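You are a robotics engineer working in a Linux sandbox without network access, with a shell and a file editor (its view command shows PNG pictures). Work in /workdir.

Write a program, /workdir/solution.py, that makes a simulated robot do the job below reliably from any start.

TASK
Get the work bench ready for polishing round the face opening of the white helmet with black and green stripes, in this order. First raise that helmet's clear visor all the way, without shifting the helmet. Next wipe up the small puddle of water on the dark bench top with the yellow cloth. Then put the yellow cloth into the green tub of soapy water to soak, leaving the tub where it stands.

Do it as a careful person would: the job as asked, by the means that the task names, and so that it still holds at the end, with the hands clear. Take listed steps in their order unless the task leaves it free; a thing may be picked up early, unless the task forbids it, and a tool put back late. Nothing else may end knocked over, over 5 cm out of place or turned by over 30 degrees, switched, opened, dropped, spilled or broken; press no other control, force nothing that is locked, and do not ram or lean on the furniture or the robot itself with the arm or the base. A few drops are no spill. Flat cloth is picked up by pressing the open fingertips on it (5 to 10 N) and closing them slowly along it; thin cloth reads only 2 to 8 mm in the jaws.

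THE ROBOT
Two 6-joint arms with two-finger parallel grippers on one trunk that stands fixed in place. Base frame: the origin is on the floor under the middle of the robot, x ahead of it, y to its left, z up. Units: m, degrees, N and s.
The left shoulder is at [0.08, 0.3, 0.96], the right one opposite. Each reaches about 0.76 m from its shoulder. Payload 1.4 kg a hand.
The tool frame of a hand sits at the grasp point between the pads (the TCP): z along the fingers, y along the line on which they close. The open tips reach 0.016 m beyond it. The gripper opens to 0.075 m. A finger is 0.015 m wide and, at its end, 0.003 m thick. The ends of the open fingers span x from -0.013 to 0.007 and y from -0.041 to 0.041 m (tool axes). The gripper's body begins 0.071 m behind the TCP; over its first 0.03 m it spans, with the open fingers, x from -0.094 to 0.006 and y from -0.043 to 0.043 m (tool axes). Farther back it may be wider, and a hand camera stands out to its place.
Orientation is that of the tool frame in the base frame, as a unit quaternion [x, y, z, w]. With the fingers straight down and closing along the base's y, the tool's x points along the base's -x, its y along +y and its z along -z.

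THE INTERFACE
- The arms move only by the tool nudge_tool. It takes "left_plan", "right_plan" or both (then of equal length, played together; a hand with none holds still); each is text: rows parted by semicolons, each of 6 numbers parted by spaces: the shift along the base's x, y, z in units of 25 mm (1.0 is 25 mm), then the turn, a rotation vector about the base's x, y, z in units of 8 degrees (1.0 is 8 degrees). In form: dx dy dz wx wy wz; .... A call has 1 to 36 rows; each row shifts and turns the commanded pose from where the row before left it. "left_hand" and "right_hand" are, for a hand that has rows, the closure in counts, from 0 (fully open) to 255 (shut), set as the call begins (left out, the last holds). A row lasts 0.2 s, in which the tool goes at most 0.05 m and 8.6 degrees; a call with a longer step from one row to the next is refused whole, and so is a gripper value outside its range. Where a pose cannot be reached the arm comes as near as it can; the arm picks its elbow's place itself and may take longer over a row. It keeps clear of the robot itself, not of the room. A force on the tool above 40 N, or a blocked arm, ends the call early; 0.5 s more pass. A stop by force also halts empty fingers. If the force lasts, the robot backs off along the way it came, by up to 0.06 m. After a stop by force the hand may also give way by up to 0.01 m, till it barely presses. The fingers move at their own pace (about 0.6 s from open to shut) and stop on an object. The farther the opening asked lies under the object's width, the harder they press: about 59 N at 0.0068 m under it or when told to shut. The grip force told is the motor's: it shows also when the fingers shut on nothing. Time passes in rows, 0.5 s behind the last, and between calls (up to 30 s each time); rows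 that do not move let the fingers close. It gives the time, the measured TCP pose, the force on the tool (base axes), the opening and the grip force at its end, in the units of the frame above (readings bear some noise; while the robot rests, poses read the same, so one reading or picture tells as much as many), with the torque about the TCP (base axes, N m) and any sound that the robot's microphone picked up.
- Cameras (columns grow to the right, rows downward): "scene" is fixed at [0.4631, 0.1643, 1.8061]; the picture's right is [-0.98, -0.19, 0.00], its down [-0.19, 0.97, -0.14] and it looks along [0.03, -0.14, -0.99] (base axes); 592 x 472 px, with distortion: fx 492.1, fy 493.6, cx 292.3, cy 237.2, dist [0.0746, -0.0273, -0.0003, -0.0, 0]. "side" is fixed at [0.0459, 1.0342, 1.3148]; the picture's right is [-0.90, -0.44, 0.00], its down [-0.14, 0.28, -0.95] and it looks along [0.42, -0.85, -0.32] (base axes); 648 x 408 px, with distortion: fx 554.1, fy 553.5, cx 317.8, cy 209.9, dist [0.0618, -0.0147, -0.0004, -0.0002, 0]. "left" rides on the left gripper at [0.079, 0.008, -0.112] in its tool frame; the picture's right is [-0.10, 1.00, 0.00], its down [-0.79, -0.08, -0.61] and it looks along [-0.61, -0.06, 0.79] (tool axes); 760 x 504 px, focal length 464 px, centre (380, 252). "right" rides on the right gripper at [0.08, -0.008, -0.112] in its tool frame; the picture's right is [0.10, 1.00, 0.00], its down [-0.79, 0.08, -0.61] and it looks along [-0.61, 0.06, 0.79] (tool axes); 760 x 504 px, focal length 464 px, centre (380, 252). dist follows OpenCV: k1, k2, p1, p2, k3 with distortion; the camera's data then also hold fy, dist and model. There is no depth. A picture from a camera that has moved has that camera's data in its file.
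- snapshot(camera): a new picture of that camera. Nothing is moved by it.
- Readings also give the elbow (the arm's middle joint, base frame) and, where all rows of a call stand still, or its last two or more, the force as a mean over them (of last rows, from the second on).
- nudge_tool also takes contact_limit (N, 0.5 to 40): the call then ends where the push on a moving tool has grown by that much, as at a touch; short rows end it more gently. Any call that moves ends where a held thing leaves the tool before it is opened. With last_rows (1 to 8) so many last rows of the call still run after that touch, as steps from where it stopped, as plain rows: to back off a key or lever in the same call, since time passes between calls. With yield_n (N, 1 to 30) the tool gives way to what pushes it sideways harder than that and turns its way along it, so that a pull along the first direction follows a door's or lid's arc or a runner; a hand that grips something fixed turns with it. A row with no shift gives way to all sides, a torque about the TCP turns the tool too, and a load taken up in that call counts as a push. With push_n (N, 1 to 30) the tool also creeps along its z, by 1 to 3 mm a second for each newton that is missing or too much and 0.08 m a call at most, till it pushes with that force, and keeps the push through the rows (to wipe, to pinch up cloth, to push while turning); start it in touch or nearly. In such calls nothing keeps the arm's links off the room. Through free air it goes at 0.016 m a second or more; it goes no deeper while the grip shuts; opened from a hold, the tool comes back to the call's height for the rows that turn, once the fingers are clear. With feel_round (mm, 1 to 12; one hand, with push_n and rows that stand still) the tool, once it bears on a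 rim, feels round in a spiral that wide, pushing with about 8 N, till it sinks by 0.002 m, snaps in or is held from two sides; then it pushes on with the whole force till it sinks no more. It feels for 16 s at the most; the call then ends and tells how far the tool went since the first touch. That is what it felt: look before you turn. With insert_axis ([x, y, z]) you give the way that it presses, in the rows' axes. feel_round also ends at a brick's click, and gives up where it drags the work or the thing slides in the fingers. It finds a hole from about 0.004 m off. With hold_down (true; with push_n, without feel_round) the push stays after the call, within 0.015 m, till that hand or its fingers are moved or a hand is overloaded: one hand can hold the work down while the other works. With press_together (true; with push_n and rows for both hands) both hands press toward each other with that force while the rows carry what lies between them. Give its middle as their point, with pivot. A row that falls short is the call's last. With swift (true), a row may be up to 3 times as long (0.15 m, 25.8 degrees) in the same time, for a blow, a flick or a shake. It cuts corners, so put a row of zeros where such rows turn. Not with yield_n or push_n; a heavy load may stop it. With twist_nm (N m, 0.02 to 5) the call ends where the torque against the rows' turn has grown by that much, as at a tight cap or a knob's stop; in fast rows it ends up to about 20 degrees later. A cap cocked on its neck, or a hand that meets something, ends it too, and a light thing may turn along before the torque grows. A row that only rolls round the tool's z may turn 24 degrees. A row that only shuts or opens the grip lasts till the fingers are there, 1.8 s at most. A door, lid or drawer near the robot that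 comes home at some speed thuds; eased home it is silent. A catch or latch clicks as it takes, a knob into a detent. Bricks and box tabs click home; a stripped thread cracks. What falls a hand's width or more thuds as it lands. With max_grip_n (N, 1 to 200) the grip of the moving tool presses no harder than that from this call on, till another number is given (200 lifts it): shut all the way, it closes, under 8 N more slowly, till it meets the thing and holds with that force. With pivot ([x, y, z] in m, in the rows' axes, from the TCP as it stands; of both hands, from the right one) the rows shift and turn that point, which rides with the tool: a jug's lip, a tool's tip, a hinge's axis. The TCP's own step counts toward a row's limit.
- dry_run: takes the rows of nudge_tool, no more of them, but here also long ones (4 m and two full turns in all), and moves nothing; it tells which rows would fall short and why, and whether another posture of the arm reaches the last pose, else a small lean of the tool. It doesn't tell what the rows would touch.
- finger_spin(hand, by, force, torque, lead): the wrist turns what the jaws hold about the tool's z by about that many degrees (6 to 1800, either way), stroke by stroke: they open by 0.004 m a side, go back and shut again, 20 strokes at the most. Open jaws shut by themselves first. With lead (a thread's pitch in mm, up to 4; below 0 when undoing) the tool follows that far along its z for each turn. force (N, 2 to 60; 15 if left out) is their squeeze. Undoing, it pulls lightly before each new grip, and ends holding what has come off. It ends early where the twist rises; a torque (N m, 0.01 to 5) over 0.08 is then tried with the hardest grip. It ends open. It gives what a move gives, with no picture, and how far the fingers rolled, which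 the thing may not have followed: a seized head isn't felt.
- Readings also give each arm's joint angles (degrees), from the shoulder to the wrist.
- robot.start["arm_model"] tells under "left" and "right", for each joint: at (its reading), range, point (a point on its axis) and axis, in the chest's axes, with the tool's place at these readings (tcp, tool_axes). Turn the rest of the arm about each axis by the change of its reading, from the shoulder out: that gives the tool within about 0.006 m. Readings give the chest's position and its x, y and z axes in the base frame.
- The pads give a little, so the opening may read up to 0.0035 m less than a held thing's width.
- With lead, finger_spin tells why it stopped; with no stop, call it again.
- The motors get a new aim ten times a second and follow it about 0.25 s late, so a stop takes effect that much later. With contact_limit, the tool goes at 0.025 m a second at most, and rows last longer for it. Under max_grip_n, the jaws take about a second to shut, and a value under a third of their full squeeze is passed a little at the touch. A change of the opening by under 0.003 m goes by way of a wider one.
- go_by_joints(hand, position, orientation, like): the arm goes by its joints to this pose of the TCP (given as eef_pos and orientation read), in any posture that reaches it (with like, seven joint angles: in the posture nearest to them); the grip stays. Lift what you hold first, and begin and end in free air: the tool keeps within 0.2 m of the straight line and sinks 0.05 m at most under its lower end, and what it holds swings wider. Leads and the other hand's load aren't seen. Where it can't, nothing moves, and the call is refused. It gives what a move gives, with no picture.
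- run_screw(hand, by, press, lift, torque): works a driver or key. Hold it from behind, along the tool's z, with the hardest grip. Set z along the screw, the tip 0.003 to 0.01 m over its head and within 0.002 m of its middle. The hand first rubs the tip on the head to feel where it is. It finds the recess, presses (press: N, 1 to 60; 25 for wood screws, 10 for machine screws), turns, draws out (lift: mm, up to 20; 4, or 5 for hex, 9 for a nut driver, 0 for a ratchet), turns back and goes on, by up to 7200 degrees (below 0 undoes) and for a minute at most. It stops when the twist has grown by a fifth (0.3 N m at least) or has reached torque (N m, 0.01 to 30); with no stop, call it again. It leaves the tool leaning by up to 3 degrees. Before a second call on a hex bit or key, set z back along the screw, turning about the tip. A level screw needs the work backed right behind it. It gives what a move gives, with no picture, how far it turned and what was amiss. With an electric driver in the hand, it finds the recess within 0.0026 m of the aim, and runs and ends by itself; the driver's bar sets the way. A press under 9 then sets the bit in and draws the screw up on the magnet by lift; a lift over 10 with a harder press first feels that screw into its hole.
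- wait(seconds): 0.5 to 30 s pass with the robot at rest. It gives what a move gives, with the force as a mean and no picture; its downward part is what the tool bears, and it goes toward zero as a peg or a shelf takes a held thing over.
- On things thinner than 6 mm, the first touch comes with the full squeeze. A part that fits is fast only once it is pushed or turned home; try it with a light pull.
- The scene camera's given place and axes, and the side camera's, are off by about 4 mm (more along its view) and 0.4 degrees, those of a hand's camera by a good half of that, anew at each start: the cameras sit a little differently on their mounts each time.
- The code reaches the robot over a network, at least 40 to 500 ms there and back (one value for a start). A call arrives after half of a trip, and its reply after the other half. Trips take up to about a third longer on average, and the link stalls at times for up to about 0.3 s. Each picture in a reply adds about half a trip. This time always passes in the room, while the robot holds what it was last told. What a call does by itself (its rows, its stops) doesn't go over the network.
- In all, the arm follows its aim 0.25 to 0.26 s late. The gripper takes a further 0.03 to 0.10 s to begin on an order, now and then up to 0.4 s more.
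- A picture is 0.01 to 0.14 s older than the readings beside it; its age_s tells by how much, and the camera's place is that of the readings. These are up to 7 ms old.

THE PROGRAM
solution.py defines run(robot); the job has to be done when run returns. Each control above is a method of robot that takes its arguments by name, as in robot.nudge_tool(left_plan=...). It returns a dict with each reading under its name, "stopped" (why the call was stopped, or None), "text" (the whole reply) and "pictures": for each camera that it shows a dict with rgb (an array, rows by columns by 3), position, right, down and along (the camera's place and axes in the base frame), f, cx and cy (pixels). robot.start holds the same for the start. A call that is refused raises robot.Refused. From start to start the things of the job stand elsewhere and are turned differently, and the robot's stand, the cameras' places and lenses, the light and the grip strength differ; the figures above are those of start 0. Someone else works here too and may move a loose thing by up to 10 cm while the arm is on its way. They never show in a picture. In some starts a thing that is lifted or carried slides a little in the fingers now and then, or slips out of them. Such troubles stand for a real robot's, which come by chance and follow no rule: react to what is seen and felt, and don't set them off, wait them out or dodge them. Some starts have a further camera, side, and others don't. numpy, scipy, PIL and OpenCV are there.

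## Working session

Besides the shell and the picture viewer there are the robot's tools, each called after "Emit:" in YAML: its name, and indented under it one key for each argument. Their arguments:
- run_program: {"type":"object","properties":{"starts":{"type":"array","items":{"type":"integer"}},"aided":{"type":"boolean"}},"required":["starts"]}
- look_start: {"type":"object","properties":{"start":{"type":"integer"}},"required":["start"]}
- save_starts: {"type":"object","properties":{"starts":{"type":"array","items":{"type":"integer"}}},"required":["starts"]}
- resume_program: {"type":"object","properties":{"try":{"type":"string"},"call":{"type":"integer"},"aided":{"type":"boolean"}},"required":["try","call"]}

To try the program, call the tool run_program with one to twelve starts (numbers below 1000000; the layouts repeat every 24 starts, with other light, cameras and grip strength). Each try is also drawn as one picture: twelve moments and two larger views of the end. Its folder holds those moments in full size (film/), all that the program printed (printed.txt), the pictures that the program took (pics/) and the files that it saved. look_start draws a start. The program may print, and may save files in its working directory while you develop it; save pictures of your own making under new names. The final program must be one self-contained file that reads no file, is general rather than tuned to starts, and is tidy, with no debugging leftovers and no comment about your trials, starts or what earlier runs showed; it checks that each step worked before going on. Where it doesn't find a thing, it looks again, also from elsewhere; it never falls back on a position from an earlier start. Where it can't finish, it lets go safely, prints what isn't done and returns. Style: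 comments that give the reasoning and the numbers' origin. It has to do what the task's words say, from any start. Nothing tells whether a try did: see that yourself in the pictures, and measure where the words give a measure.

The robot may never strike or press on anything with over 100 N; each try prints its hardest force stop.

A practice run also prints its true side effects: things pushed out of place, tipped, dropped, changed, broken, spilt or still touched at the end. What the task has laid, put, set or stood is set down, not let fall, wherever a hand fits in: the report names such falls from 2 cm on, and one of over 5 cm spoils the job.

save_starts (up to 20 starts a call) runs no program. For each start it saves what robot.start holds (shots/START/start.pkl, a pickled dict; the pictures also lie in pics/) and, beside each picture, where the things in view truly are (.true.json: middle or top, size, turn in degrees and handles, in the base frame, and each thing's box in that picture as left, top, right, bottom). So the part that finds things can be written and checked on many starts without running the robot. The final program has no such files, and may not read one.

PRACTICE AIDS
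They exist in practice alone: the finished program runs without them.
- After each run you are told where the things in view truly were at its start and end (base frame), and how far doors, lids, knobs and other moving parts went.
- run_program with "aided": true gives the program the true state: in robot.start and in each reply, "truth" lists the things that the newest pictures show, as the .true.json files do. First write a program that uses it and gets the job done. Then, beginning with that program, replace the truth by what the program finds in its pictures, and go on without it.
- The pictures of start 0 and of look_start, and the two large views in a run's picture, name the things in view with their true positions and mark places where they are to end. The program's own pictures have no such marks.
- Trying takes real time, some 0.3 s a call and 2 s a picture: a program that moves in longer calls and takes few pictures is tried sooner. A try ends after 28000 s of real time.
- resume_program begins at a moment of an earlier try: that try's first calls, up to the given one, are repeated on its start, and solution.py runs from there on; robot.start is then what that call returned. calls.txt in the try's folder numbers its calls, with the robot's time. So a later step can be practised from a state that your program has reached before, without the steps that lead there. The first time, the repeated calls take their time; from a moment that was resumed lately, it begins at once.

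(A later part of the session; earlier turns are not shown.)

```bash
cd /workdir/dev; cat src/p1_core.py
```

```text
"""Raise the helmet's visor, wipe up the puddle with the yellow cloth, put the cloth to soak.

The left arm does the work; the right one only gets out of the way. The fixed cameras tell
roughly where things are, and the hand's camera checks each of them just before it is touched.
Lengths are in m and angles in degrees, in the base frame unless something else is said.
"""
import itertools

import cv2
import numpy as np
from scipy import ndimage
from scipy.optimize import least_squares
from scipy.spatial.transform import Rotation

BENCH = 0.75  # height of the bench top
X, Y, Z = np.eye(3)
SHUT, OPEN = 255, 0  # gripper counts
EMPTY = 0.001  # shut on nothing the jaws read 0, on cloth 0.002 or more
FINGERTIP = 0.016  # beyond the TCP
CAMERA = np.array([0.079, 0.008, -0.112])  # the left hand's, in the tool frame


class Unfinished(Exception):
    """A step cannot be done; the text says why."""


class Slipped(Exception):
    """The cloth has left the fingers."""


def about(axis, degrees):
    """Rotation matrix for a turn about a unit axis (Rodrigues' formula)."""
    k = np.array([[0, -axis[2], axis[1]], [axis[2], 0, -axis[0]], [-axis[1], axis[0], 0]])
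    angle = np.radians(degrees)
    return np.eye(3) + np.sin(angle) * k + (1 - np.cos(angle)) * k @ k


def turn_between(old, new):
    """Rotation vector that takes one orientation to another."""
    return Rotation.from_matrix(new @ old.T).as_rotvec(degrees=True)


def tool(heading, tilt, roll):
    """Fingers leaning from straight down (tilt 0) to level (90) toward a heading, then rolled."""
    return about(Z, heading) @ about(Y, 180 - tilt) @ about(Z, roll)


def bearing(vector):
    return np.degrees(np.arctan2(vector[1], vector[0]))


def wrap(degrees, period=360):
    return (degrees + period / 2) % period - period / 2


def length(vector):
    return np.linalg.norm(vector, axis=-1)


def at_height(point, height):
    return np.array([point[0], point[1], height])


def grid(*axes):
    """All combinations of the given values, one to a row."""
    return np.stack(np.meshgrid(*axes, indexing="ij"), -1).reshape(-1, len(axes))


# ---------------------------------------------------------------------------------- the arm

def hand_outline(gap):
    """Points along the edges of the hand, about 1 cm apart, in the tool frame.

    The fingers are wedges and the body a box, sized as in the gripper's data; the
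    wrist and the camera on its stalk are sized from pictures of the hand.
    """
    edges = []
    for side in (-1, 1):
        tip, root = side * (gap / 2 + 0.003), side * (gap / 2 + 0.035)
        edges += [((0.007, tip, 0.016), (0.006, root, -0.071)),
                  ((-0.013, tip, 0.016), (-0.094, root, -0.071)),
                  ((0.006, side * 0.043, -0.071), (-0.094, side * 0.043, -0.071)),
                  ((0.006, side * 0.043, -0.101), (-0.094, side * 0.043, -0.101)),
                  ((0.0, side * 0.008, -0.13), (0.07, side * 0.008, -0.12)),
                  ((0.062, side * 0.022, -0.1), (0.098, side * 0.022, -0.11)),
                  ((0.098, side * 0.022, -0.11), (0.1, side * 0.022, -0.135))]
    for x in (0.006, -0.094):
        edges += [((x, -0.043, -0.071), (x, 0.043, -0.071))]
    for x, y in ((-0.009, 0), (-0.079, 0), (-0.044, 0.035), (-0.044, -0.035)):
        edges += [((x, y, -0.1), (x, y, -0.2))]
    return np.vstack([np.linspace(a, b, 2 + int(length(np.subtract(a, b)) / 0.01)) for a, b in edges])


class Chain:
    """The arm's kinematics, from the model that the robot hands over at the start."""

    def __init__(self, start, side):
        model, chest = start["arm_model"][side], np.array(start["chest position"])
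        self.used = [i for i, axis in enumerate(model["axis"]) if np.any(axis)]
        self.at, self.limits, points, axes = (
            np.array(model[key], float)[self.used] for key in ("at", "range", "point", "axis"))
        self.points, self.axes = points + chest, axes / length(axes)[:, None]
        self.tcp = np.array(model["tcp"]) + chest
        self.rot = Rotation.from_matrix(np.array(model["tool_axes"]).T).as_matrix()

    def forward(self, joints):
        """The tool's position and orientation, and a point on and the way of each joint axis."""
        rot, shift, points, axes = np.eye(3), np.zeros(3), [], []
        for point, axis, angle in zip(self.points, self.axes, joints - self.at):
            points.append(rot @ point + shift)
            axes.append(rot @ axis)
            step = about(axis, angle)
            shift, rot = shift + rot @ (point - step @ point), rot @ step
        return rot @ self.tcp + shift, rot @ self.rot, np.array(points), np.array(axes)

    def solve(self, pos, rot, joints=None):
        """Joint angles for a pose, or None. They keep 3 degrees off the stops, where the soft
        joints would fall short."""
        if joints is None:  # begin with the starting posture, turned to face the pose
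            joints = self.at + np.eye(6)[0] * self.axes[0, 2] * (self.heading(pos) - self.heading(self.tcp))
        for _ in range(30):
            now, now_rot, points, axes = self.forward(joints)
            # A radian counts as 0.2 m, about the hand's length.
            error = np.r_[pos - now, 0.2 * np.radians(turn_between(now_rot, rot))]
            if length(error) < 3e-4:
                return joints
            jac = np.vstack([np.cross(axes, now - points).T, 0.2 * axes.T])
            step = np.degrees(np.linalg.solve(jac.T @ jac + 1e-4 * np.eye(6), jac.T @ error))
            joints = np.clip(joints + step * min(1, 30 / np.abs(step).max()),
                             self.limits[:, 0] + 3, self.limits[:, 1] - 3)
        return None

    def heading(self, pos):
        """The way that the arm's plane faces when the hand is at pos."""
        return bearing(pos - self.points[0])

    def outline(self, joints, gap):
        """Points on the hand, on the wrist's motor and on the underside of the forearm."""
        pos, rot, points, axes = self.forward(joints)
        around = np.vstack([np.eye(3), -np.eye(3)])
        motor = np.linspace(points[4] - 0.04 * axes[4], points[4] + 0.035 * axes[4], 4)
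        links = np.vstack([motor, np.linspace(points[5], points[3], 5), np.linspace(points[3], points[2], 10)])
        return np.vstack([pos + hand_outline(gap) @ rot.T, (links[:, None] + 0.035 * around).reshape(-1, 3)])


class Arm:
    """Moves one arm. Rows are steps from the commanded pose, so that pose is kept in `aim`."""

    def __init__(self, robot, side):
        self.robot, self.side, self.reading = robot, side, robot.start
        self.chain = Chain(robot.start, side)
        self.aim, self.holding = (self.pos, self.rot), False

    @property
    def pos(self):
        return np.array(self.reading[self.side + "_eef_pos"])

    @property
    def rot(self):
        return Rotation.from_quat(self.reading[self.side + "_orientation"]).as_matrix()

    @property
    def joints(self):
        return np.array(self.reading[self.side + "_joint angles"])[self.chain.used]

    @property
    def gap(self):
        return self.reading[self.side + "_finger_gap"]

    def follow(self, poses, step=0.035, rest=0, grip=None, **options):
        """Run through the poses in rows of at most `step` and 7.5 degrees, then stand for `rest`
        rows. Returns False if the call was stopped."""
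        rows = []
        for pos, rot in poses:
            shift, turn = pos - self.aim[0], turn_between(self.aim[1], rot)
            count = int(max(length(shift) / step, length(turn) / 7.5)) + 1
            rows += [np.r_[shift / 0.025, turn / 8] / count] * count
            self.aim = pos, rot
        rows += [np.zeros(6)] * rest
        if grip is not None:
            options[self.side + "_hand"] = grip
        for first in range(0, len(rows), 36):
            plan = ";".join(" ".join(f"{v:.4f}" for v in row) for row in rows[first:first + 36])
            self.reading = self.robot.nudge_tool(**{self.side + "_plan": plan}, **options)
            trace("move", self, options)  #DBG
            stopped = self.reading["stopped"]
            if stopped:
                self.reading = self.robot.wait(seconds=0.5)  # emptied fingers shut meanwhile
                self.aim = self.pos, self.rot
            if self.holding and self.gap < EMPTY:
                self.holding = False
                raise Slipped
            if stopped:
                return False
        return True

    def shift(self, by, **options):
        return self.follow([(self.aim[0] + by, self.aim[1])], **options)

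    def move(self, poses, **options):
        """Follow poses through free air. Friction leaves the tool within about 8 mm and 2 degrees
        of its aim; more means that `aim` was lost (a push, a row that fell short), so the rest of
        the way is taken from the measured pose."""
        pos, rot = poses[-1]
        for _ in range(3):
            if not self.follow(poses, **options):
                raise Unfinished(f"the {self.side} arm met something near {self.pos.round(2)}")
            if length(pos - self.pos) < 0.009 and length(turn_between(self.rot, rot)) < 2.5:
                return
            self.aim = self.pos, self.rot
            poses = poses[np.argmin([length(p - self.pos) for p, _ in poses]):]
        if length(pos - self.pos) > 0.025:
            raise Unfinished(f"the {self.side} arm does not get to {pos.round(2)}")


# ---------------------------------------------------------------------------------- pictures

# What the open and the shut fingers cover in the left hand's picture (pixels).
OPEN_FINGERS = [(246, 207), (270, 210), (270, 490), (380, 485), (385, 420), (520, 410), (494, 182), (508, 182),
                (560, 240), (685, 335), (760, 440), (760, 504), (100, 504), (40, 435), (195, 275)]
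SHUT_FINGERS = [(366, 195), (386, 195), (400, 250), (492, 360), (520, 430), (520, 465), (635, 465), (650, 504),
                (150, 504), (178, 432), (240, 425), (248, 385), (345, 255)]


def white_balance(rgb):
    """Most of this room is grey, so the mean of the nearly grey pixels is the colour cast."""
    image, gain = rgb.astype(np.float32), np.ones(3)
    pixels = image[::4, ::4].reshape(-1, 3)
    pixels = pixels[(pixels.min(1) > 25) & (pixels.max(1) < 245)]
    for tolerance in (0.5, 0.2, 0.1):
        balanced = pixels * gain
        grey = pixels[np.ptp(balanced, axis=1) < tolerance * balanced.mean(1)]
        if len(grey) > 50:
            gain = grey.mean() / grey.mean(0)
    return image * gain.astype(np.float32)


def sample(image, uv):
    """The image's values at pixel positions, interpolated."""
    if image.ndim == 3:
        return np.stack([sample(image[..., i], uv) for i in range(image.shape[2])], -1)
    return ndimage.map_coordinates(image, [uv[..., 1], uv[..., 0]], order=1, mode="nearest")


class Picture:
    """A picture with its camera. `tcp` and `gap` are given for the hand's camera."""

    def __init__(self, data, tcp=None, gap=None):
        self.rgb, self.tcp = white_balance(np.asarray(data["rgb"])), tcp
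        self.grey = self.rgb.mean(2)
        self.origin = np.array(data["position"], float)
        self.axes = Rotation.from_matrix(np.array([data["right"], data["down"], data["along"]]).T).as_matrix()
        self.lens = np.array([[data["f"], 0, data["cx"]], [0, data.get("fy", data["f"]), data["cy"]], [0, 0, 1.0]])
        self.dist = np.array(data.get("dist", np.zeros(5)), float)
        self.free = np.ones(self.grey.shape, np.uint8)
        if tcp is not None:
            cv2.fillPoly(self.free, [np.array(OPEN_FINGERS if gap > 0.03 else SHUT_FINGERS)], 0)
            self.free = cv2.erode(self.free, np.ones((21, 21), np.uint8))
        self.free[:2] = self.free[-2:] = self.free[:, :2] = self.free[:, -2:] = 0

    def project(self, points):
        local = (points - self.origin) @ self.axes
        xy = local[..., :2] / np.maximum(local[..., 2:], 1e-3)
        r2 = np.minimum((xy ** 2).sum(-1, keepdims=True), 1.5)  # the lens model folds back far outside
        return xy * (1 + self.dist[0] * r2 + self.dist[1] * r2 ** 2) * np.diag(self.lens)[:2] + self.lens[:2, 2]

    def shows(self, uv):
        """Whether pixel positions lie in the picture and beside the fingers."""
        index = np.clip(uv, 0, np.array(self.free.shape[::-1]) - 1).astype(int)
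        return self.free[index[..., 1], index[..., 0]] > 0

    def onto(self, uv, height):
        """Where the pixels' rays meet a level plane."""
        xy = cv2.undistortPoints(np.asarray(uv, float).reshape(-1, 1, 2), self.lens, self.dist).reshape(-1, 2)
        rays = np.c_[xy, np.ones(len(xy))] @ self.axes.T
        return self.origin + rays * ((height - self.origin[2]) / rays[:, 2:])

    def from_above(self, middle, half, pixel):
        """The level plane round `middle` as a square picture (rows along x, columns along y), what
        of it is in view, and the place of each pixel."""
        steps = np.arange(-half, half, pixel)
        places = (middle + grid(steps, steps, [0.0])).reshape(len(steps), len(steps), 3)
        uv = self.project(places).astype(np.float32)
        source = cv2.GaussianBlur(self.rgb, (0, 0), max(0.01, 0.4 * (pixel * self.scale(middle) - 1)))
        return cv2.remap(source, uv[..., 0], uv[..., 1], cv2.INTER_CUBIC).clip(0), self.shows(uv), places

    def scale(self, point):
        """Pixels to a metre at a point."""
        return self.lens[0, 0] / max(length(point - self.origin), 0.05)
```

```bash
cd /workdir/dev; cat src/p2_helmet.py; cat src/paint.txt | head -5; cat src/p3_bench.py
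```

```text
# ---------------------------------------------------------------------------------- the helmet
# Helmet frame: origin in the middle of the visor's hinge line, x out of the face opening, z up.
# The shape, the paint and the visor's edge were measured on pictures of this model of helmet.

HINGE_HEIGHT = 0.126  # over the bench
SHELL_AXES, SHELL_CENTRE = np.array([0.139, 0.126, 0.135]), np.array([0.004, 0, 0.007])
VISOR_STOP = 75.0  # the hinge's travel from shut to fully raised

# The paint as seen from the hinge, 3 degrees to a sign: rows from behind the crown (111 degrees
# up) to the face opening (3), columns from the helmet's right (-81) to its left (81).
PAINT = """
@PAINT@"""
# Lightness and greenness of each sign, with the shell's white as 1.
INKS = {"#": (0.13, 0.01), "X": (0.29, 0.02), "+": (0.5, 0.03), "-": (0.74, 0.02), ".": (0.99, 0.04),
        "G": (0.54, 0.53), "g": (0.76, 0.33), "D": (0.39, 0.27)}


class Shell:
    """Points of the painted shell with their normals and colours; every `stride`-th sign."""

    def __init__(self, stride):
        inks = np.array([[INKS[sign] for sign in row] for row in PAINT.split()])
        self.inks = ndimage.gaussian_filter(inks, (0.8 * (stride - 1), 0.8 * (stride - 1), 0))
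        self.blur = 0.0025 if stride == 1 else 0.007  # the pictures are blurred to match
        up, across = np.radians(grid(np.arange(111, 2, -3 * stride), np.arange(-81, 82, 3 * stride))).T
        ways = np.c_[np.cos(across) * np.cos(up), np.sin(across), np.cos(across) * np.sin(up)]
        on = ways / length(ways / SHELL_AXES)[:, None]
        self.points, self.normals = on + SHELL_CENTRE, on / SHELL_AXES ** 2 / length(on / SHELL_AXES ** 2)[:, None]
        self.colours, self.area = self.inks[::stride, ::stride].reshape(-1, 2), np.cos(across)

    def toward(self, ways):
        """The colours in the given directions from the hinge, and where the paint is known."""
        up, across = np.degrees(np.arctan2(ways[..., 2], ways[..., 0])), np.degrees(np.arcsin(ways[..., 1]))
        return sample(self.inks, np.stack([across + 81, 111 - up], -1) / 3), (up < 112) & (np.abs(across) < 82)


FINE_SHELL, COARSE_SHELL = Shell(1), Shell(2)


def visor_edge(angle, around=0.0):
    """Points of the visor's lower edge in the helmet frame, `around` degrees from its middle."""
    a = np.radians(around)
    drop = 0.0329 + 0.0192 * np.sin(a) ** 2 - 0.0283 * np.sin(a) ** 4
    edge = np.stack([0.2039 * np.cos(a) ** 0.712, 0.1217 * np.sin(a), -drop], -1)  # at 20 degrees
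    return edge @ about(Y, 20 - angle).T


class Helmet:
    """A pose of the upright helmet: `state` is the hinge's place, the yaw and a skew.

    The hand is truly turned some degrees from where it is read. The skew is that turn about the
    TCP; with it, a fit in the hand's picture places the helmet rightly against the fingertips.
    """

    def __init__(self, state, match=0.0, seen=0):
        self.state, self.match, self.seen = np.array(state, float), match, seen
        self.hinge, self.yaw = self.state[:3], self.state[3]
        self.skew = Rotation.from_rotvec(self.state[4:], degrees=True).as_matrix()

    def place(self, points):
        return self.hinge + points @ about(Z, self.yaw).T

    def as_seen(self, picture, points):
        """Where the picture's camera, as it is read, must take helmet points to be."""
        points = self.place(points)
        return points if picture.tcp is None else picture.tcp + (points - picture.tcp) @ self.skew.T


def paint_channels(picture, near, blur):
    """Lightness and greenness, without the small highlights, blurred by `blur` m at `near`."""
    red, green, blue = picture.rgb.transpose(2, 0, 1)
    channels = np.dstack([picture.grey, 1.5 * np.maximum(green - (red + blue) / 2, 0)])
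    if picture.tcp is not None:
        channels = cv2.medianBlur(channels, 5)
    front = near + 0.11 * (picture.origin - near) / length(picture.origin - near)
    return cv2.GaussianBlur(channels, (0, 0), blur * picture.scale(front))


def correlation(seen, visible, painted, known):
    """Correlate each row of seen colours with each row of painted ones, under the weights of both.
    Also gives the sums of the weights."""
    total = visible @ known.T + 1e-6
    cross = seen_square = painted_square = 0
    for a, b in zip(np.moveaxis(seen, -1, 0), np.moveaxis(painted, -1, 0)):
        sum_a, sum_b = (visible * a) @ known.T, visible @ (known * b).T
        cross = cross + (visible * a) @ (known * b).T - sum_a * sum_b / total
        seen_square = seen_square + (visible * a * a) @ known.T - sum_a ** 2 / total
        painted_square = painted_square + visible @ (known * b * b).T - sum_b ** 2 / total
    return cross / np.sqrt(np.maximum(seen_square * painted_square, 1e-3)), total


def fit_helmet(picture, guess, spread):
    """Slide the painted shell over the picture till it fits (Gauss-Newton, coarse then fine).
    `spread` tells how far each part of the state may be from the guess."""
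    state, spread = guess.state.copy(), np.array(spread)
    deltas = np.diag([0.0005] * 3 + [0.15] * 4)
    for shell, rounds in ((COARSE_SHELL, 5), (FINE_SHELL, 6)):
        channels = paint_channels(picture, state[:3], shell.blur)
        for _ in range(rounds):
            helmet = Helmet(state)
            points = helmet.as_seen(picture, shell.points)
            normals = helmet.as_seen(picture, shell.points + shell.normals) - points
            facing = ((picture.origin - points) * normals).sum(1) / length(picture.origin - points)
            use = (facing > 0.35) & picture.shows(picture.project(points))
            if use.sum() < 20:
                return Helmet(state)
            colours, weights = shell.colours[use], (facing * shell.area)[use]

            def look(trial):
                return sample(channels, picture.project(Helmet(trial).as_seen(picture, shell.points[use])))

            # The light: a gain that varies with the normal, and some haze on the lightness.
            seen, lit = look(state), np.c_[shell.normals[use], np.ones(use.sum())]
            terms = np.r_[np.c_[lit * colours[:, :1], lit[:, 3]], np.c_[lit * colours[:, 1:], 0 * lit[:, 3]]]
            weighted = terms.T * np.r_[weights, weights]
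            light = np.linalg.solve(weighted @ terms + np.diag([0.5, 0.5, 0.5, 1e-6, 0.5]), weighted @ seen.T.ravel())
            gain = np.maximum(lit @ light[:4], 30)[:, None]
            error = (seen - [light[4], 0]) / gain - colours
            # Neighbouring points err alike, so each counts as if it were 0.15 off; those that
            # are further off (reflections, things in front) count less.
            robust = np.repeat(weights / (1 + (error ** 2).sum(1) / 0.15 ** 2), 2) / 0.15 ** 2
            jac = np.stack([((look(state + d) - look(state - d)) / gain).ravel() / (2 * d.sum()) for d in deltas], 1)
            state = state - np.linalg.solve((jac.T * robust) @ jac + np.diag(spread ** -2.0),
                                            (jac.T * robust) @ error.ravel() + (state - guess.state) / spread ** 2)
    match, _ = correlation(seen, weights, colours, np.ones(len(weights)))
    return Helmet(state, match, use.sum())


def is_match(helmet):
    return helmet.match > 0.86 and helmet.seen > 120


def find_helmet(picture, near=None):
    """Search the picture for the helmet: all over the bench, or within 0.14 m of a known pose."""
    by_hand = picture.tcp is not None
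    if near is None:
        middle, reach, yaws = np.array([0.4, 0, BENCH + HINGE_HEIGHT]), 1.0, np.arange(0, 360, 8)
    else:
        middle, reach, yaws = near.hinge, 0.14, near.yaw + np.arange(-40, 41, 8)
    steps = np.arange(-reach, reach + 0.001, 0.014)
    # A hand's skew of 6 degrees shifts the helmet's seeming height by up to 0.04 m.
    hinges = middle + grid(steps, steps, np.arange(-0.042, 0.043, 0.014) if by_hand else [0.0])
    hinges = hinges[length(hinges - picture.origin) > 0.2]
    if near is None:
        middle = picture.origin + picture.axes[:, 2] * (0.5 if by_hand else 1.0)
    channels = paint_channels(picture, middle, COARSE_SHELL.blur)

    # Only places with green paint in view are worth trying at every yaw.
    red, green, blue = cv2.blur(picture.rgb, (3, 3)).transpose(2, 0, 1)
    striped = (green > 1.3 * red + 5) & (green > 1.2 * blue + 5) & (picture.free > 0)
    if striped.sum() < 30:
        return None
    distance = ndimage.distance_transform_edt(~striped)
    uv = picture.project(hinges + 0.04 * Z)
    inside = np.clip(uv, 0, np.array(distance.shape[::-1]) - 1)
    hinges = hinges[(sample(distance, inside) + length(uv - inside)) * length(hinges - picture.origin)
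                    < 0.17 * picture.lens[0, 0]]
    if not len(hinges):
        return None

    # Taken as a ball, the shell is sampled once at each place and then compared at all yaws:
    # 600 directions, spread evenly over its upper half by the golden angle.
    rise, turn = np.linspace(0.03, 1, 600), np.arange(600) * np.pi * (3 - 5 ** 0.5)
    ways = np.c_[np.sqrt(1 - rise ** 2) * np.cos(turn), np.sqrt(1 - rise ** 2) * np.sin(turn), rise]
    painted, known = COARSE_SHELL.toward(np.array([ways @ about(Z, yaw) for yaw in yaws]))
    scores = []
    for part in np.array_split(hinges + SHELL_CENTRE * Z, len(hinges) // 1000 + 1):
        rays, uv = picture.origin - part, picture.project(part[:, None] + SHELL_AXES[2] * ways)
        visible = picture.shows(uv) & (rays @ ways.T - SHELL_AXES[2] > 0.3 * length(rays)[:, None])
        index = np.clip(uv + 0.5, 0, np.array(distance.shape[::-1]) - 1).astype(int)
        match, count = correlation(channels[index[..., 1], index[..., 0]], 1.0 * visible, painted, 1.0 * known)
        scores.append(match - 1.5 / np.sqrt(count + 1))  # a small patch matches by chance more easily
    tries = np.c_[np.vstack(scores).ravel(), np.repeat(hinges, len(yaws), 0), np.tile(yaws, len(hinges))]
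    fits = []
    spread = [0.03, 0.03, 0.025, 15, 5, 5, 3] if by_hand else [0.03, 0.03, 0.003, 15, 1, 1, 1]
    while len(tries) and len(fits) < 5:
        best = tries[tries[:, 0].argmax(), 1:]
        fits.append(fit_helmet(picture, Helmet(np.r_[best, 0, 0, 0]), spread))
        if fits[-1].match > 0.9 and fits[-1].seen > 300:
            break
        tries = tries[(length(tries[:, 1:4] - best[:3]) > 0.03) | (np.abs(wrap(tries[:, 4] - best[3])) > 20)]
    trace("find_helmet", [(round(f.match, 3), f.seen) for f in fits])  #DBG
    return max(filter(is_match, fits), key=lambda fit: fit.match, default=None)


def measure_visor(picture, helmet, low, high):
    """The visor's angle between `low` and `high`, or None if its edge does not show.

    The clear visor shows only by its edge, a line 2 to 4 pixels wide. The paint and the outlines
    of other things are steps or soft, which opening and closing the picture leaves as they are.
    """
    root, kernel = cv2.GaussianBlur(np.sqrt(picture.grey + 10), (0, 0), 0.6), np.ones((5, 5), np.uint8)
    lines = cv2.morphologyEx(root, cv2.MORPH_CLOSE, kernel) - cv2.morphologyEx(root, cv2.MORPH_OPEN, kernel)
    lines = cv2.GaussianBlur(np.minimum(lines, 0.8), (0, 0), 1.5)
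    angles, scores = np.arange(low, high, 0.1), []
    for angle in angles:
        uv = picture.project(helmet.as_seen(picture, visor_edge(angle, np.arange(-50, 50, 0.5))))
        uv = uv[picture.shows(uv)]
        scores.append(sample(lines, uv).mean() if len(uv) > 15 else 0)
    trace("  visor", angles[np.argmax(scores)], max(scores), np.median(scores), max([s for a, s in zip(angles, scores) if abs(a - angles[np.argmax(scores)]) > 2.5], default=0.))  #DBG
    return angles[np.argmax(scores)] if max(scores) > np.min(scores) + 0.15 else None


#D+X#################XD-.-+++---gX##################XD#
#D+X#############XXXX+-..-+XX-.-g-XX################XD#
#DD#############XXX+-.g+X+++++XXg.-+XX##############XD#
#DD##############X-...gD#X+--X#XG...-XX#############XD#
#DD##############+-...GDX++-+++XGg..-+##############XD#
# ---------------------------------------------------------------------------------- on the bench

# Middle and half size of the beam that carries both arms, sized from the scene pictures.
BEAM = np.array([0.043, 0, 0.833]), np.array([0.123, 0.425, 0.035])


def box_distance(points, middle, half, radius=0.0):
    """Signed distance to a box with rounded corners, in any number of dimensions."""
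    outside = np.abs(points - middle) - half + radius
    return length(np.maximum(outside, 0)) + np.minimum(outside.max(-1), 0) - radius


class Tub:
    """The tub, by the middle line of its rim; `yaw` is the way of its long side."""
    HALF, CORNER, RIM = np.array([0.101, 0.064]), 0.04, BENCH + 0.128

    def __init__(self, middle, yaw):
        self.middle, self.yaw = np.array([*middle[:2], self.RIM]), yaw

    def outside(self, points):
        """Level distance from the rim; negative over the opening."""
        return box_distance(((points - self.middle) @ about(Z, self.yaw))[..., :2], 0, self.HALF, self.CORNER)

    def distance(self, points):
        """Distance from the wall, which with rim, handles and taper is 0.014 m thick."""
        level, above = np.abs(self.outside(points)) - 0.007, points[..., 2] - self.RIM
        return np.where(above > 0, np.hypot(np.maximum(level, 0), above), np.maximum(level, above))

    def rim(self):
        turn = np.radians(np.arange(0, 360, 5))
        points = self.middle + 0.08 * np.c_[np.cos(turn), np.sin(turn), 0 * turn]
        for _ in range(8):  # slide each point along its radius onto the rim
            points = points - 0.8 * self.outside(points)[:, None] * np.c_[np.cos(turn), np.sin(turn), 0 * turn]
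        return points


def yellow_parts(picture):
    red, green, blue = cv2.blur(picture.rgb, (3, 3)).transpose(2, 0, 1)
    return (np.minimum(red, green) > 1.8 * blue + 15) & (green > 0.7 * red) & (green < 1.1 * red)


def find_tub(picture, near=None):
    """The tub, known by its rim: a thin cream line of known shape and height round pale green.
    It is sought all over the bench, or within 0.14 m of a known pose."""
    pixel, margin, by_hand = 0.0025, 48, picture.tcp is not None
    middle, half = (np.array([0.45, 0.1]), 0.55) if near is None else (near.middle, 0.14)
    rims = {yaw: np.round(Tub([0, 0], yaw).rim()[:, :2] / pixel).astype(int) + margin for yaw in range(0, 180, 3)}
    best = (0.0, None)
    # The hand's camera may be 0.02 m higher or lower than it is read, which changes the rim's size.
    for height in Tub.RIM - 0.003 + (np.arange(-0.02, 0.021, 0.01) if by_hand else np.zeros(1)):
        view, valid, places = picture.from_above(at_height(middle, height), half + margin * pixel, pixel)
        red, green, blue = view.transpose(2, 0, 1)
        grey = view.mean(2) + 10
        tint = (np.minimum(red, green) - blue) / grey  # 0.1 to 0.2 on the tub, 0 on grey, 1 on yellow
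        valid &= tint < 0.45
        pale = (tint > 0.04) & (green > 0.93 * red) & valid
        ridge = 1 - cv2.morphologyEx(grey, cv2.MORPH_OPEN, np.ones((7, 7), np.uint8)) / grey
        line = cv2.GaussianBlur((pale * np.clip(ridge / 0.15, 0, 1)).astype(np.float32), (0, 0), 0.8)
        layers, size = np.array([line, valid], np.float32), len(line) - 2 * margin
        for yaw, rim in rims.items():
            hits, shown = sum(layers[:, row:row + size, column:column + size] for row, column in rim) / len(rim)
            scores = hits / (0.35 + 0.65 * shown)  # what is out of view counts against it, but less
            top = np.unravel_index(scores.argmax(), scores.shape)
            if scores[top] > best[0]:
                best = (scores[top], Tub(places[margin:, margin:][top], yaw))
    trace("tub", best[0], best[1] and best[1].middle, best[1] and best[1].yaw)  #DBG
    return best[1] if best[0] > 0.35 else None


def find_cloth(picture, near=None):
    """Points all over the yellow cloth, 3 mm apart, or None.

    Being matt, it is a pure yellow (green 0.89, blue 0.05 of its red); the glossy yellow of
    helmets and packets holds three to five times as much blue. From close by the cloth is often
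    overexposed and paler, so within 0.13 m of a known place any yellow will do.
    """
    labels, _ = ndimage.label(ndimage.binary_closing(yellow_parts(picture), iterations=2))
    height, found = BENCH + 0.008, []
    for label in 1 + np.flatnonzero(np.bincount(labels.ravel())[1:] > 100):
        part = labels == label
        red, green, blue = np.median(picture.rgb[part], 0)
        uv = np.argwhere(part)[:, ::-1]
        if not np.all((picture.onto(uv[::20], height) - picture.origin) @ picture.axes[:, 2] > 0):
            continue  # above the horizon
        _, valid, places = picture.from_above(picture.onto(uv.mean(0), height)[0], 0.15, 0.003)
        points = places[sample(part, picture.project(places).round()) & valid]
        odd = np.hypot((green / red - 0.89) / 0.06, max(blue / red - 0.05, 0) / 0.09)
        trace("yellow", len(points) * 9e-6, odd, places[50, 50])  #DBG
        # Crumpled or partly hidden it still covers 0.002 m2; spread out it is 0.015 m2.
        if 0.002 < len(points) * 0.003 ** 2 < 0.03:
            if odd < 1 or near is not None and length(points.mean(0) - near) < 0.13:
                found.append(points)
    return max(found, key=len, default=None)


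def outline_patch(lightness, plain, centre, size):
    """Follow 36 rays from `centre` to the steepest fall in lightness, near `size` pixels out.
    Returns these points, the fall at each, and the greatest change elsewhere on each ray."""
    turn, reach = np.radians(np.arange(0, 360, 10)), np.arange(0, 2.8 * size + 12)
    rays = centre + np.c_[np.cos(turn), np.sin(turn)][:, None] * reach[:, None]
    values, good = sample(lightness, rays), sample(plain, rays.round())
    falls = values[:, :-4] - values[:, 4:]  # an edge is 4 pixels wide
    usable = falls * (good[:, :-4] & good[:, 4:] & (np.abs(reach[2:-2] - 1.1 * size) < 0.8 * size))
    each, edge = np.arange(len(turn)), usable.argmax(1)
    beyond = np.arange(falls.shape[1]) - edge[:, None]
    clutter = np.abs(falls) * ((np.abs(beyond) > 5) & (beyond < size + 8))
    return rays[each, edge + 2], usable[each, edge], clutter.max(1)


def find_water(picture, middle, half, radii, glints=False):
    """The largest patch of water within `half` of `middle`, as (place, radius), or None.

    Water is a fifth to a third lighter than the dark bench. The bench's own mottling is as strong
    but soft, so water is told by a sharp step all the way round, with no steps in it or near it.
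    A much lighter patch is a white thing or, where `glints` count, a lamp mirrored in a wet film.
    """
    pixel = max(0.0005, 0.7 / picture.scale(middle))
    view, valid, places = picture.from_above(at_height(middle, BENCH), half + 2 * max(radii), pixel)
    grey = np.log(view.mean(2) + 8)
    lightness = cv2.GaussianBlur(grey, (0, 0), 0.9)
    plain = valid & (np.ptp(cv2.blur(view, (5, 5)), axis=2) < 0.2 * view.mean(2) + 6)
    usable = plain & (length((places - middle)[..., :2]) < half) & (box_distance(places + 0.08 * Z, *BEAM) > 0.02)
    found = []
    for size in np.array(radii) / pixel:
        capped = np.minimum(grey, cv2.GaussianBlur(grey, (0, 0), size) + 0.5)  # glints must not count
        blobs = cv2.GaussianBlur(capped, (0, 0), 0.45 * size) - cv2.GaussianBlur(capped, (0, 0), 0.9 * size)
        peaks = (blobs == ndimage.maximum_filter(blobs, int(size) | 1)) & (blobs > 0.01) & usable
        for row, column in np.argwhere(peaks):
            centre, radius = np.array([column, row]), size
            for _ in range(3):
                border, steps, clutter = outline_patch(lightness, plain, centre, radius)
                centre = border.mean(0)
                radius = length(border - centre).mean()
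            # In the logarithm, water steps by 0.15 to 0.4 and the bench round it by under 0.1.
            step, clutter = np.percentile(steps, 20), np.percentile(clutter, 75)
            trace("  water?", step / (clutter + 0.01), sample(places, centre[None])[0], radius * pixel, step, np.median(steps), clutter) if step > 0.05 and step > 0.8 * clutter and clutter < 0.16 and radius > 0.6 * size else 0  #DBG
            sharp = step > max(0.07, 1.2 * clutter) and clutter < 0.14 and radius > 0.6 * size
            if sharp and (glints or np.median(steps) < 0.42):
                found.append((radius * step / (clutter + 0.01), sample(places, centre[None])[0], radius * pixel))
    return max(found, key=lambda patch: patch[0])[1:] if found else None
```

```bash
cd /workdir/dev; cat src/p4_job.py
```

```text
# ---------------------------------------------------------------------------------- the job

ON_BENCH = BENCH + FINGERTIP + 0.002  # the TCP's height with cloth under the fingertips
HANGING = grid([-0.03, 0.03], [-0.03, 0.03], [-0.03, -0.08])  # the cloth under the TCP, pinched in its middle


class Job:
    def __init__(self, robot):
        self.robot, self.arm, self.other = robot, Arm(robot, "left"), Arm(robot, "right")
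        self.fixed_cameras = [name for name in ("scene", "side") if name in robot.start["pictures"]]
        self.helmet = self.visor = self.tub = self.cloth = self.water = None
        self.to_do = ["raising the visor", "wiping up the puddle", "putting the cloth to soak"]

    # ------------------------------------------------------------------ looking

    def picture(self, camera="left"):
        reply = self.robot.snapshot(camera=camera)
        trace("picture", camera, self.arm.pos, [(t["name"][:5], t.get("now") or t["centre"]) for t in reply.get("truth", []) if t["name"] in ("white helmet visor", "green tub", "yellow polishing cloth")])  #DBG
        data = reply["pictures"][camera]
        return Picture(data, self.arm.pos, self.arm.gap) if camera == "left" else Picture(data)

    def views(self):
        """Pictures from the fixed cameras, then from one raised pose of the hand after another.
        Each of these poses also uncovers other parts of the bench to the fixed cameras."""
        for camera in self.fixed_cameras:
            yield self.picture(camera)
        for heading, tilt, roll in ((10, 25, 0), (-35, 25, 0), (50, 25, 0), (20, 45, -100), (-30, 45, 100),
                                    (60, 45, -100), (10, 45, 100)):
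            pos = self.arm.chain.points[0] * [1, 1, 0] + about(Z, heading) @ [0.27, 0, 0.93 + 0.003 * tilt]
            if self.travel(pos, tool(heading, tilt, roll), must=False):
                yield self.picture()
                yield self.picture("scene")

    def search(self, finder, name):
        for picture in self.views():
            found = finder(picture)
            if found is not None:
                return found
        raise Unfinished(f"{name} is not to be seen")

    # ------------------------------------------------------------------ getting about

    def room(self, points, helmet=True):
        """How far the points stay from the robot's beam and mast, the tub and the helmet."""
        gaps = [box_distance(points, *BEAM), length(points[:, :2] - [-0.04, 0]) - 0.03]
        if self.tub is not None:
            gaps.append(self.tub.distance(points))
        if helmet and self.helmet is not None:
            # A ball round the hinge holds the shell, and a second one the visor at any angle.
            gaps.append(length(points - self.helmet.hinge) - 0.15)
            gaps.append(length(points - self.helmet.place(0.42 * visor_edge((self.visor or 20) + 12))) - 0.135)
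        return min(gap.min() for gap in gaps)

    def clearance(self, joints, gap=0.0, helmet=True):
        return self.room(self.arm.chain.outline(joints, gap), helmet)

    def solve_all(self, poses):
        """Joint angles for poses that follow each other, or None if one is out of reach."""
        solved = [None]
        for pos, rot in poses:
            solved.append(self.arm.chain.solve(pos, rot, solved[-1]))
            if solved[-1] is None:
                return None
        return solved[1:]

    def roomiest(self, options, gap=0.0):
        """Of options (cost, poses), the poses in reach that leave the most room less cost, or None.
        The hand may be 0.02 m from where it is thought to be; twice that much room is enough."""
        hand, best = hand_outline(gap), (-np.inf, None)
        bounds = [min(0.04, *(self.room(pos + hand @ rot.T) for pos, rot in poses)) - cost for cost, poses in options]
        for index in np.argsort(bounds)[::-1]:
            cost, poses = options[index]
            if bounds[index] < best[0] + 1e-4:
                break
            way = self.solve_all(poses)
            room = 0 if way is None else min(0.04, *(self.clearance(joints, gap) for joints in way))
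            if room > 0.005 and room - cost > best[0]:
                best = room - cost, poses
                chosen = room, cost, way[-1]  #DBG
        trace("roomiest", *(chosen if best[1] else ()))  #DBG
        return best[1]

    def upright(self, pos, roll):
        """The orientation at pos with the fingers as nearly straight down as the arm's reach allows,
        with 0.02 m to spare."""
        for tilt in range(0, 80, 6):
            rot = tool(self.arm.chain.heading(pos), tilt, roll)
            if self.arm.chain.solve(pos + 0.02 * Z, rot) is not None:
                break
        return rot

    def travel(self, pos, rot, must=True, **options):
        """Swing to a pose by the joints, in an arc that is as high as it needs to be. Low things
        that are not modelled (cup, sponge) are passed over by keeping the height of the lower end."""
        arm, goal = self.arm, self.arm.chain.solve(pos, rot)

        def clearance(joints):
            cloth = self.room(arm.chain.forward(joints)[0] + HANGING) + 0.015 if arm.holding else 1
            return min(self.clearance(joints, arm.gap), cloth)

        if goal is not None:
            parts = np.linspace(0, 1, int(np.abs(goal - arm.joints).max() / 6) + 5)[:, None]
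            room = min(0.03, clearance(arm.joints) - 0.004, clearance(goal) - 0.004)
            for arc in range(0, 41, 8):
                way = arm.joints + parts * (goal - arm.joints) - arc * np.sin(np.pi * parts) ** 0.7 * np.eye(6)[1]
                poses = [arm.chain.forward(joints)[:2] for joints in way[1:-1]] + [(pos, rot)]
                if (min(p[2] for p, _ in poses) > min(arm.pos[2], pos[2]) - 0.01
                        and all(clearance(joints) > room for joints in way[1:-1])):
                    trace("travel", pos, arc)  #DBG
                    arm.move(poses, **options)
                    return True
        if must:
            raise Unfinished(f"there is no free way to {pos.round(2)}")
        return False

    def rise(self, height=BENCH + 0.115, **options):
        """Lift the hand straight up. What it has pressed on holds its command below it, so it
        first comes off that, and then takes the rest of the way from where it is."""
        arm = self.arm
        arm.shift(0.035 * Z, step=0.015, **options)
        arm.aim = arm.pos, arm.rot
        pos = at_height(arm.pos, height)
        # Far out, the wrist lets the hand rise only if the fingers lean outward.
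        outward = np.cross(pos - arm.chain.points[0], Z)
        for lean in range(0, 50, 6):
            rot = about(outward / length(outward), lean) @ arm.rot
            if arm.chain.solve(pos, rot, arm.joints) is not None:
                break
        arm.move([(pos, rot)], step=0.025)

    def press(self, force):
        """Creep down from about 0.02 m over the bench till the fingers bear on it."""
        for rows in (8, 3, 3, 3):
            before = self.arm.pos[2]
            if self.arm.follow([], rest=rows, push_n=force) and before - self.arm.pos[2] < 0.002:
                break
        trace("pressed", self.arm.pos)  #DBG
        return abs(self.arm.pos[2] - ON_BENCH) < 0.025

    def get_ready(self):
        """Lift both hands over the things on the bench, and fold the right arm away to its side."""
        for arm in (self.other, self.arm):
            heading = arm.chain.heading(arm.pos)
            arm.move([(arm.pos + 0.09 * Z, tool(heading, 20, 0))])
        shoulder = self.other.chain.points[0] * [1, 1, 0]
        self.other.move([(shoulder + about(Z, heading) @ [0.22, 0, 1.0], tool(heading, 25, 0))
                         for heading in (0, -20, -40, -60)])

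    def survey(self):
        """Find everything before anything is touched, while the arms hide little of the bench."""
        self.helmet = self.search(find_helmet, "the white helmet")
        self.tub = self.search(find_tub, "the green tub")
        self.cloth = self.search(find_cloth, "the yellow cloth")
        self.water = self.search(self.find_puddle, "the puddle")
        trace("survey", self.helmet.state, self.tub.middle, self.cloth.mean(0), *self.water)  #DBG

    # ------------------------------------------------------------------ the visor

    def under_edge(self, angle, rot, depth, below):
        """The TCP's place with the fingertips `depth` behind the visor's edge, counted along the
        fingers, and with their upper side `below` under it."""
        along, across = self.finger_axes(rot)
        thickness = 0.004 + 0.3 * max(depth, 0)  # the shut fingers widen like this from their tips
        return self.helmet.place(visor_edge(angle)) + (depth - FINGERTIP) * along - (thickness + below) * across

    def finger_axes(self, rot):
        """The true way of the fingers, and the upward way at right angles to it."""
        along = self.helmet.skew.T @ rot[:, 2]
        return along, (Z - along[2] * along) / np.sqrt(1 - along[2] ** 2)

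    def plan_hook(self, angle):
        """The hand's orientation as a function of the visor's angle, and a pose to look from.

        The shut fingers lie on their side, so that their thin edge goes under the visor, and point
        at the face opening as level as the arm allows. They turn a little to the side, which brings
        the helmet into the view of the camera beside them.
        """
        for tilt, aside, roll in itertools.product((72, 66, 60), (12, 24, 0), (-90, 90)):
            def hook(at, heading=self.helmet.yaw + 180 + aside * np.sign(roll), tilt=tilt, roll=roll):
                return tool(heading, tilt + 10 * at / VISOR_STOP - 3, roll)

            lookout = self.helmet.place(np.array([0.34, 0.0003 * roll, 0.08])), hook(angle)
            way = self.solve_all([lookout] + [(self.under_edge(at, hook(at), depth, below), hook(at))
                                              for at, depth, below in ((angle, -0.04, 0.012), (angle, 0.045, 0.012),
                                                                       (VISOR_STOP, 0.015, -0.03))])
            if way is not None and min(self.clearance(joints, helmet=False) for joints in way) > 0.015:
                trace("hook", tilt, aside, roll)  #DBG
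                return hook, lookout
        raise Unfinished("the visor's edge is out of reach")

    def look_at_helmet(self, low=-2, high=VISOR_STOP + 3, afresh=False):
        """Renew the helmet's pose from the hand's picture; returns the visor's angle or None."""
        picture = self.picture()
        # From one picture to the next the hand's errors change by a few mm and about a degree.
        helmet = None if afresh else fit_helmet(picture, self.helmet, [0.005] * 3 + [0.7, 1.2, 1.2, 1.2])
        if helmet is None or not is_match(helmet):
            helmet = find_helmet(picture, self.helmet)
        if helmet is None:
            return None
        self.helmet = helmet
        trace("  helmet", helmet.state, helmet.match, helmet.seen)  #DBG
        return measure_visor(picture, helmet, low, min(high, VISOR_STOP + 3))

    def hook_visor(self):
        """Bring the fingertips under the visor's edge. Returns the hand's orientation function."""
        for _ in range(4):
            hook, lookout = self.plan_hook(self.visor or 20)
            self.travel(*lookout, grip=SHUT)
            self.visor = self.look_at_helmet(afresh=True)
            # Come up to the edge till it is found where it was expected: the helmet may be moved.
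            for _ in range(3):
                if self.visor is None:
                    break
                hook, _ = self.plan_hook(self.visor)
                rot, edge = hook(self.visor), self.helmet.place(visor_edge(self.visor))
                self.arm.move([(self.under_edge(self.visor, rot, -0.04, 0.022), rot)])
                self.visor = self.look_at_helmet()
                if self.visor is not None and length(self.helmet.place(visor_edge(self.visor)) - edge) < 0.012:
                    depth = self.hook_depth(self.visor) + 0.01  # taking up the load draws it out again
                    self.arm.shift(self.under_edge(self.visor, rot, depth, 0.01) - self.arm.pos, step=0.015)
                    return hook
            self.arm.move([lookout])
            self.helmet = self.search(find_helmet, "the white helmet")
        raise Unfinished("the visor's edge is not to be seen")

    @staticmethod
    def hook_depth(angle):
        """The fingers slide out as the visor rises. Friction then offsets the slope of their wedge,
        so that they lift the edge and do not shove the helmet, which slides at about 3 N."""
        return np.interp(angle, [20, VISOR_STOP], [0.036, 0.024])

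    def lift_visor(self, hook):
        """Lead the edge along its arc, looking after each step, till the visor stops following."""
        arm, began, idle = self.arm, self.visor, 0
        # The soft wrist gives 0.02 to 0.035 m before the hinge's friction is overcome.
        arm.shift(0.026 * Z, step=0.01)
        for _ in range(30):
            angle = self.look_at_helmet(self.visor - 3, self.visor + 14)
            if angle is None:
                return
            idle, self.visor = (idle + 1 if angle < self.visor + 0.4 else 0), angle
            along, _ = self.finger_axes(arm.rot)
            edge = self.helmet.place(visor_edge(angle))
            depth = (arm.pos - edge) @ along + FINGERTIP
            trace("lift", angle, "depth", depth, "under", (edge - arm.pos) @ _, "lag", arm.aim[0] - arm.pos, idle)  #DBG
            # Any push beyond the stop tips the helmet. Seen from below, the edge reads about half a
            # degree high; the longer the visor stands still under a growing load, the less that counts.
            at_stop = angle > VISOR_STOP + 0.4 - 0.1 * idle ** 2
            if at_stop or depth < 0.002 or length(arm.aim[0] - arm.pos) > 0.06:
                return
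            if angle < began + 1 or idle:
                step = (0.007 if angle < VISOR_STOP - 4 else 0.004) * Z
            else:
                # The last steps are short, so that the stop is met with under 1 N more.
                goal = angle + np.clip((VISOR_STOP - angle) / 2.2, 1.0, 7)
                step = (self.helmet.place(visor_edge(goal)) - edge
                        + np.clip(self.hook_depth(goal) - depth, -0.005, 0) * along)
            if not arm.follow([(arm.aim[0] + step, hook(angle))], step=0.01):
                return

    def unhook(self):
        """Unload the wrist, sink clear of the edge and draw the fingers out."""
        arm = self.arm
        along, across = self.finger_axes(arm.rot)
        free = arm.pos - 0.006 * across - 0.002 * along
        arm.follow([(free, arm.aim[1])], step=0.01)
        arm.move([(free - 0.07 * along - 0.01 * across, arm.aim[1])], step=0.02)

    def raise_visor(self):
        for _ in range(3):
            self.lift_visor(self.hook_visor())
            self.unhook()
            self.visor = self.look_at_helmet(self.visor - 8)
            trace("visor after", self.visor)  #DBG
            if self.visor is not None and self.visor > VISOR_STOP - 1:
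                return
        raise Unfinished("the visor does not go all the way up")
```

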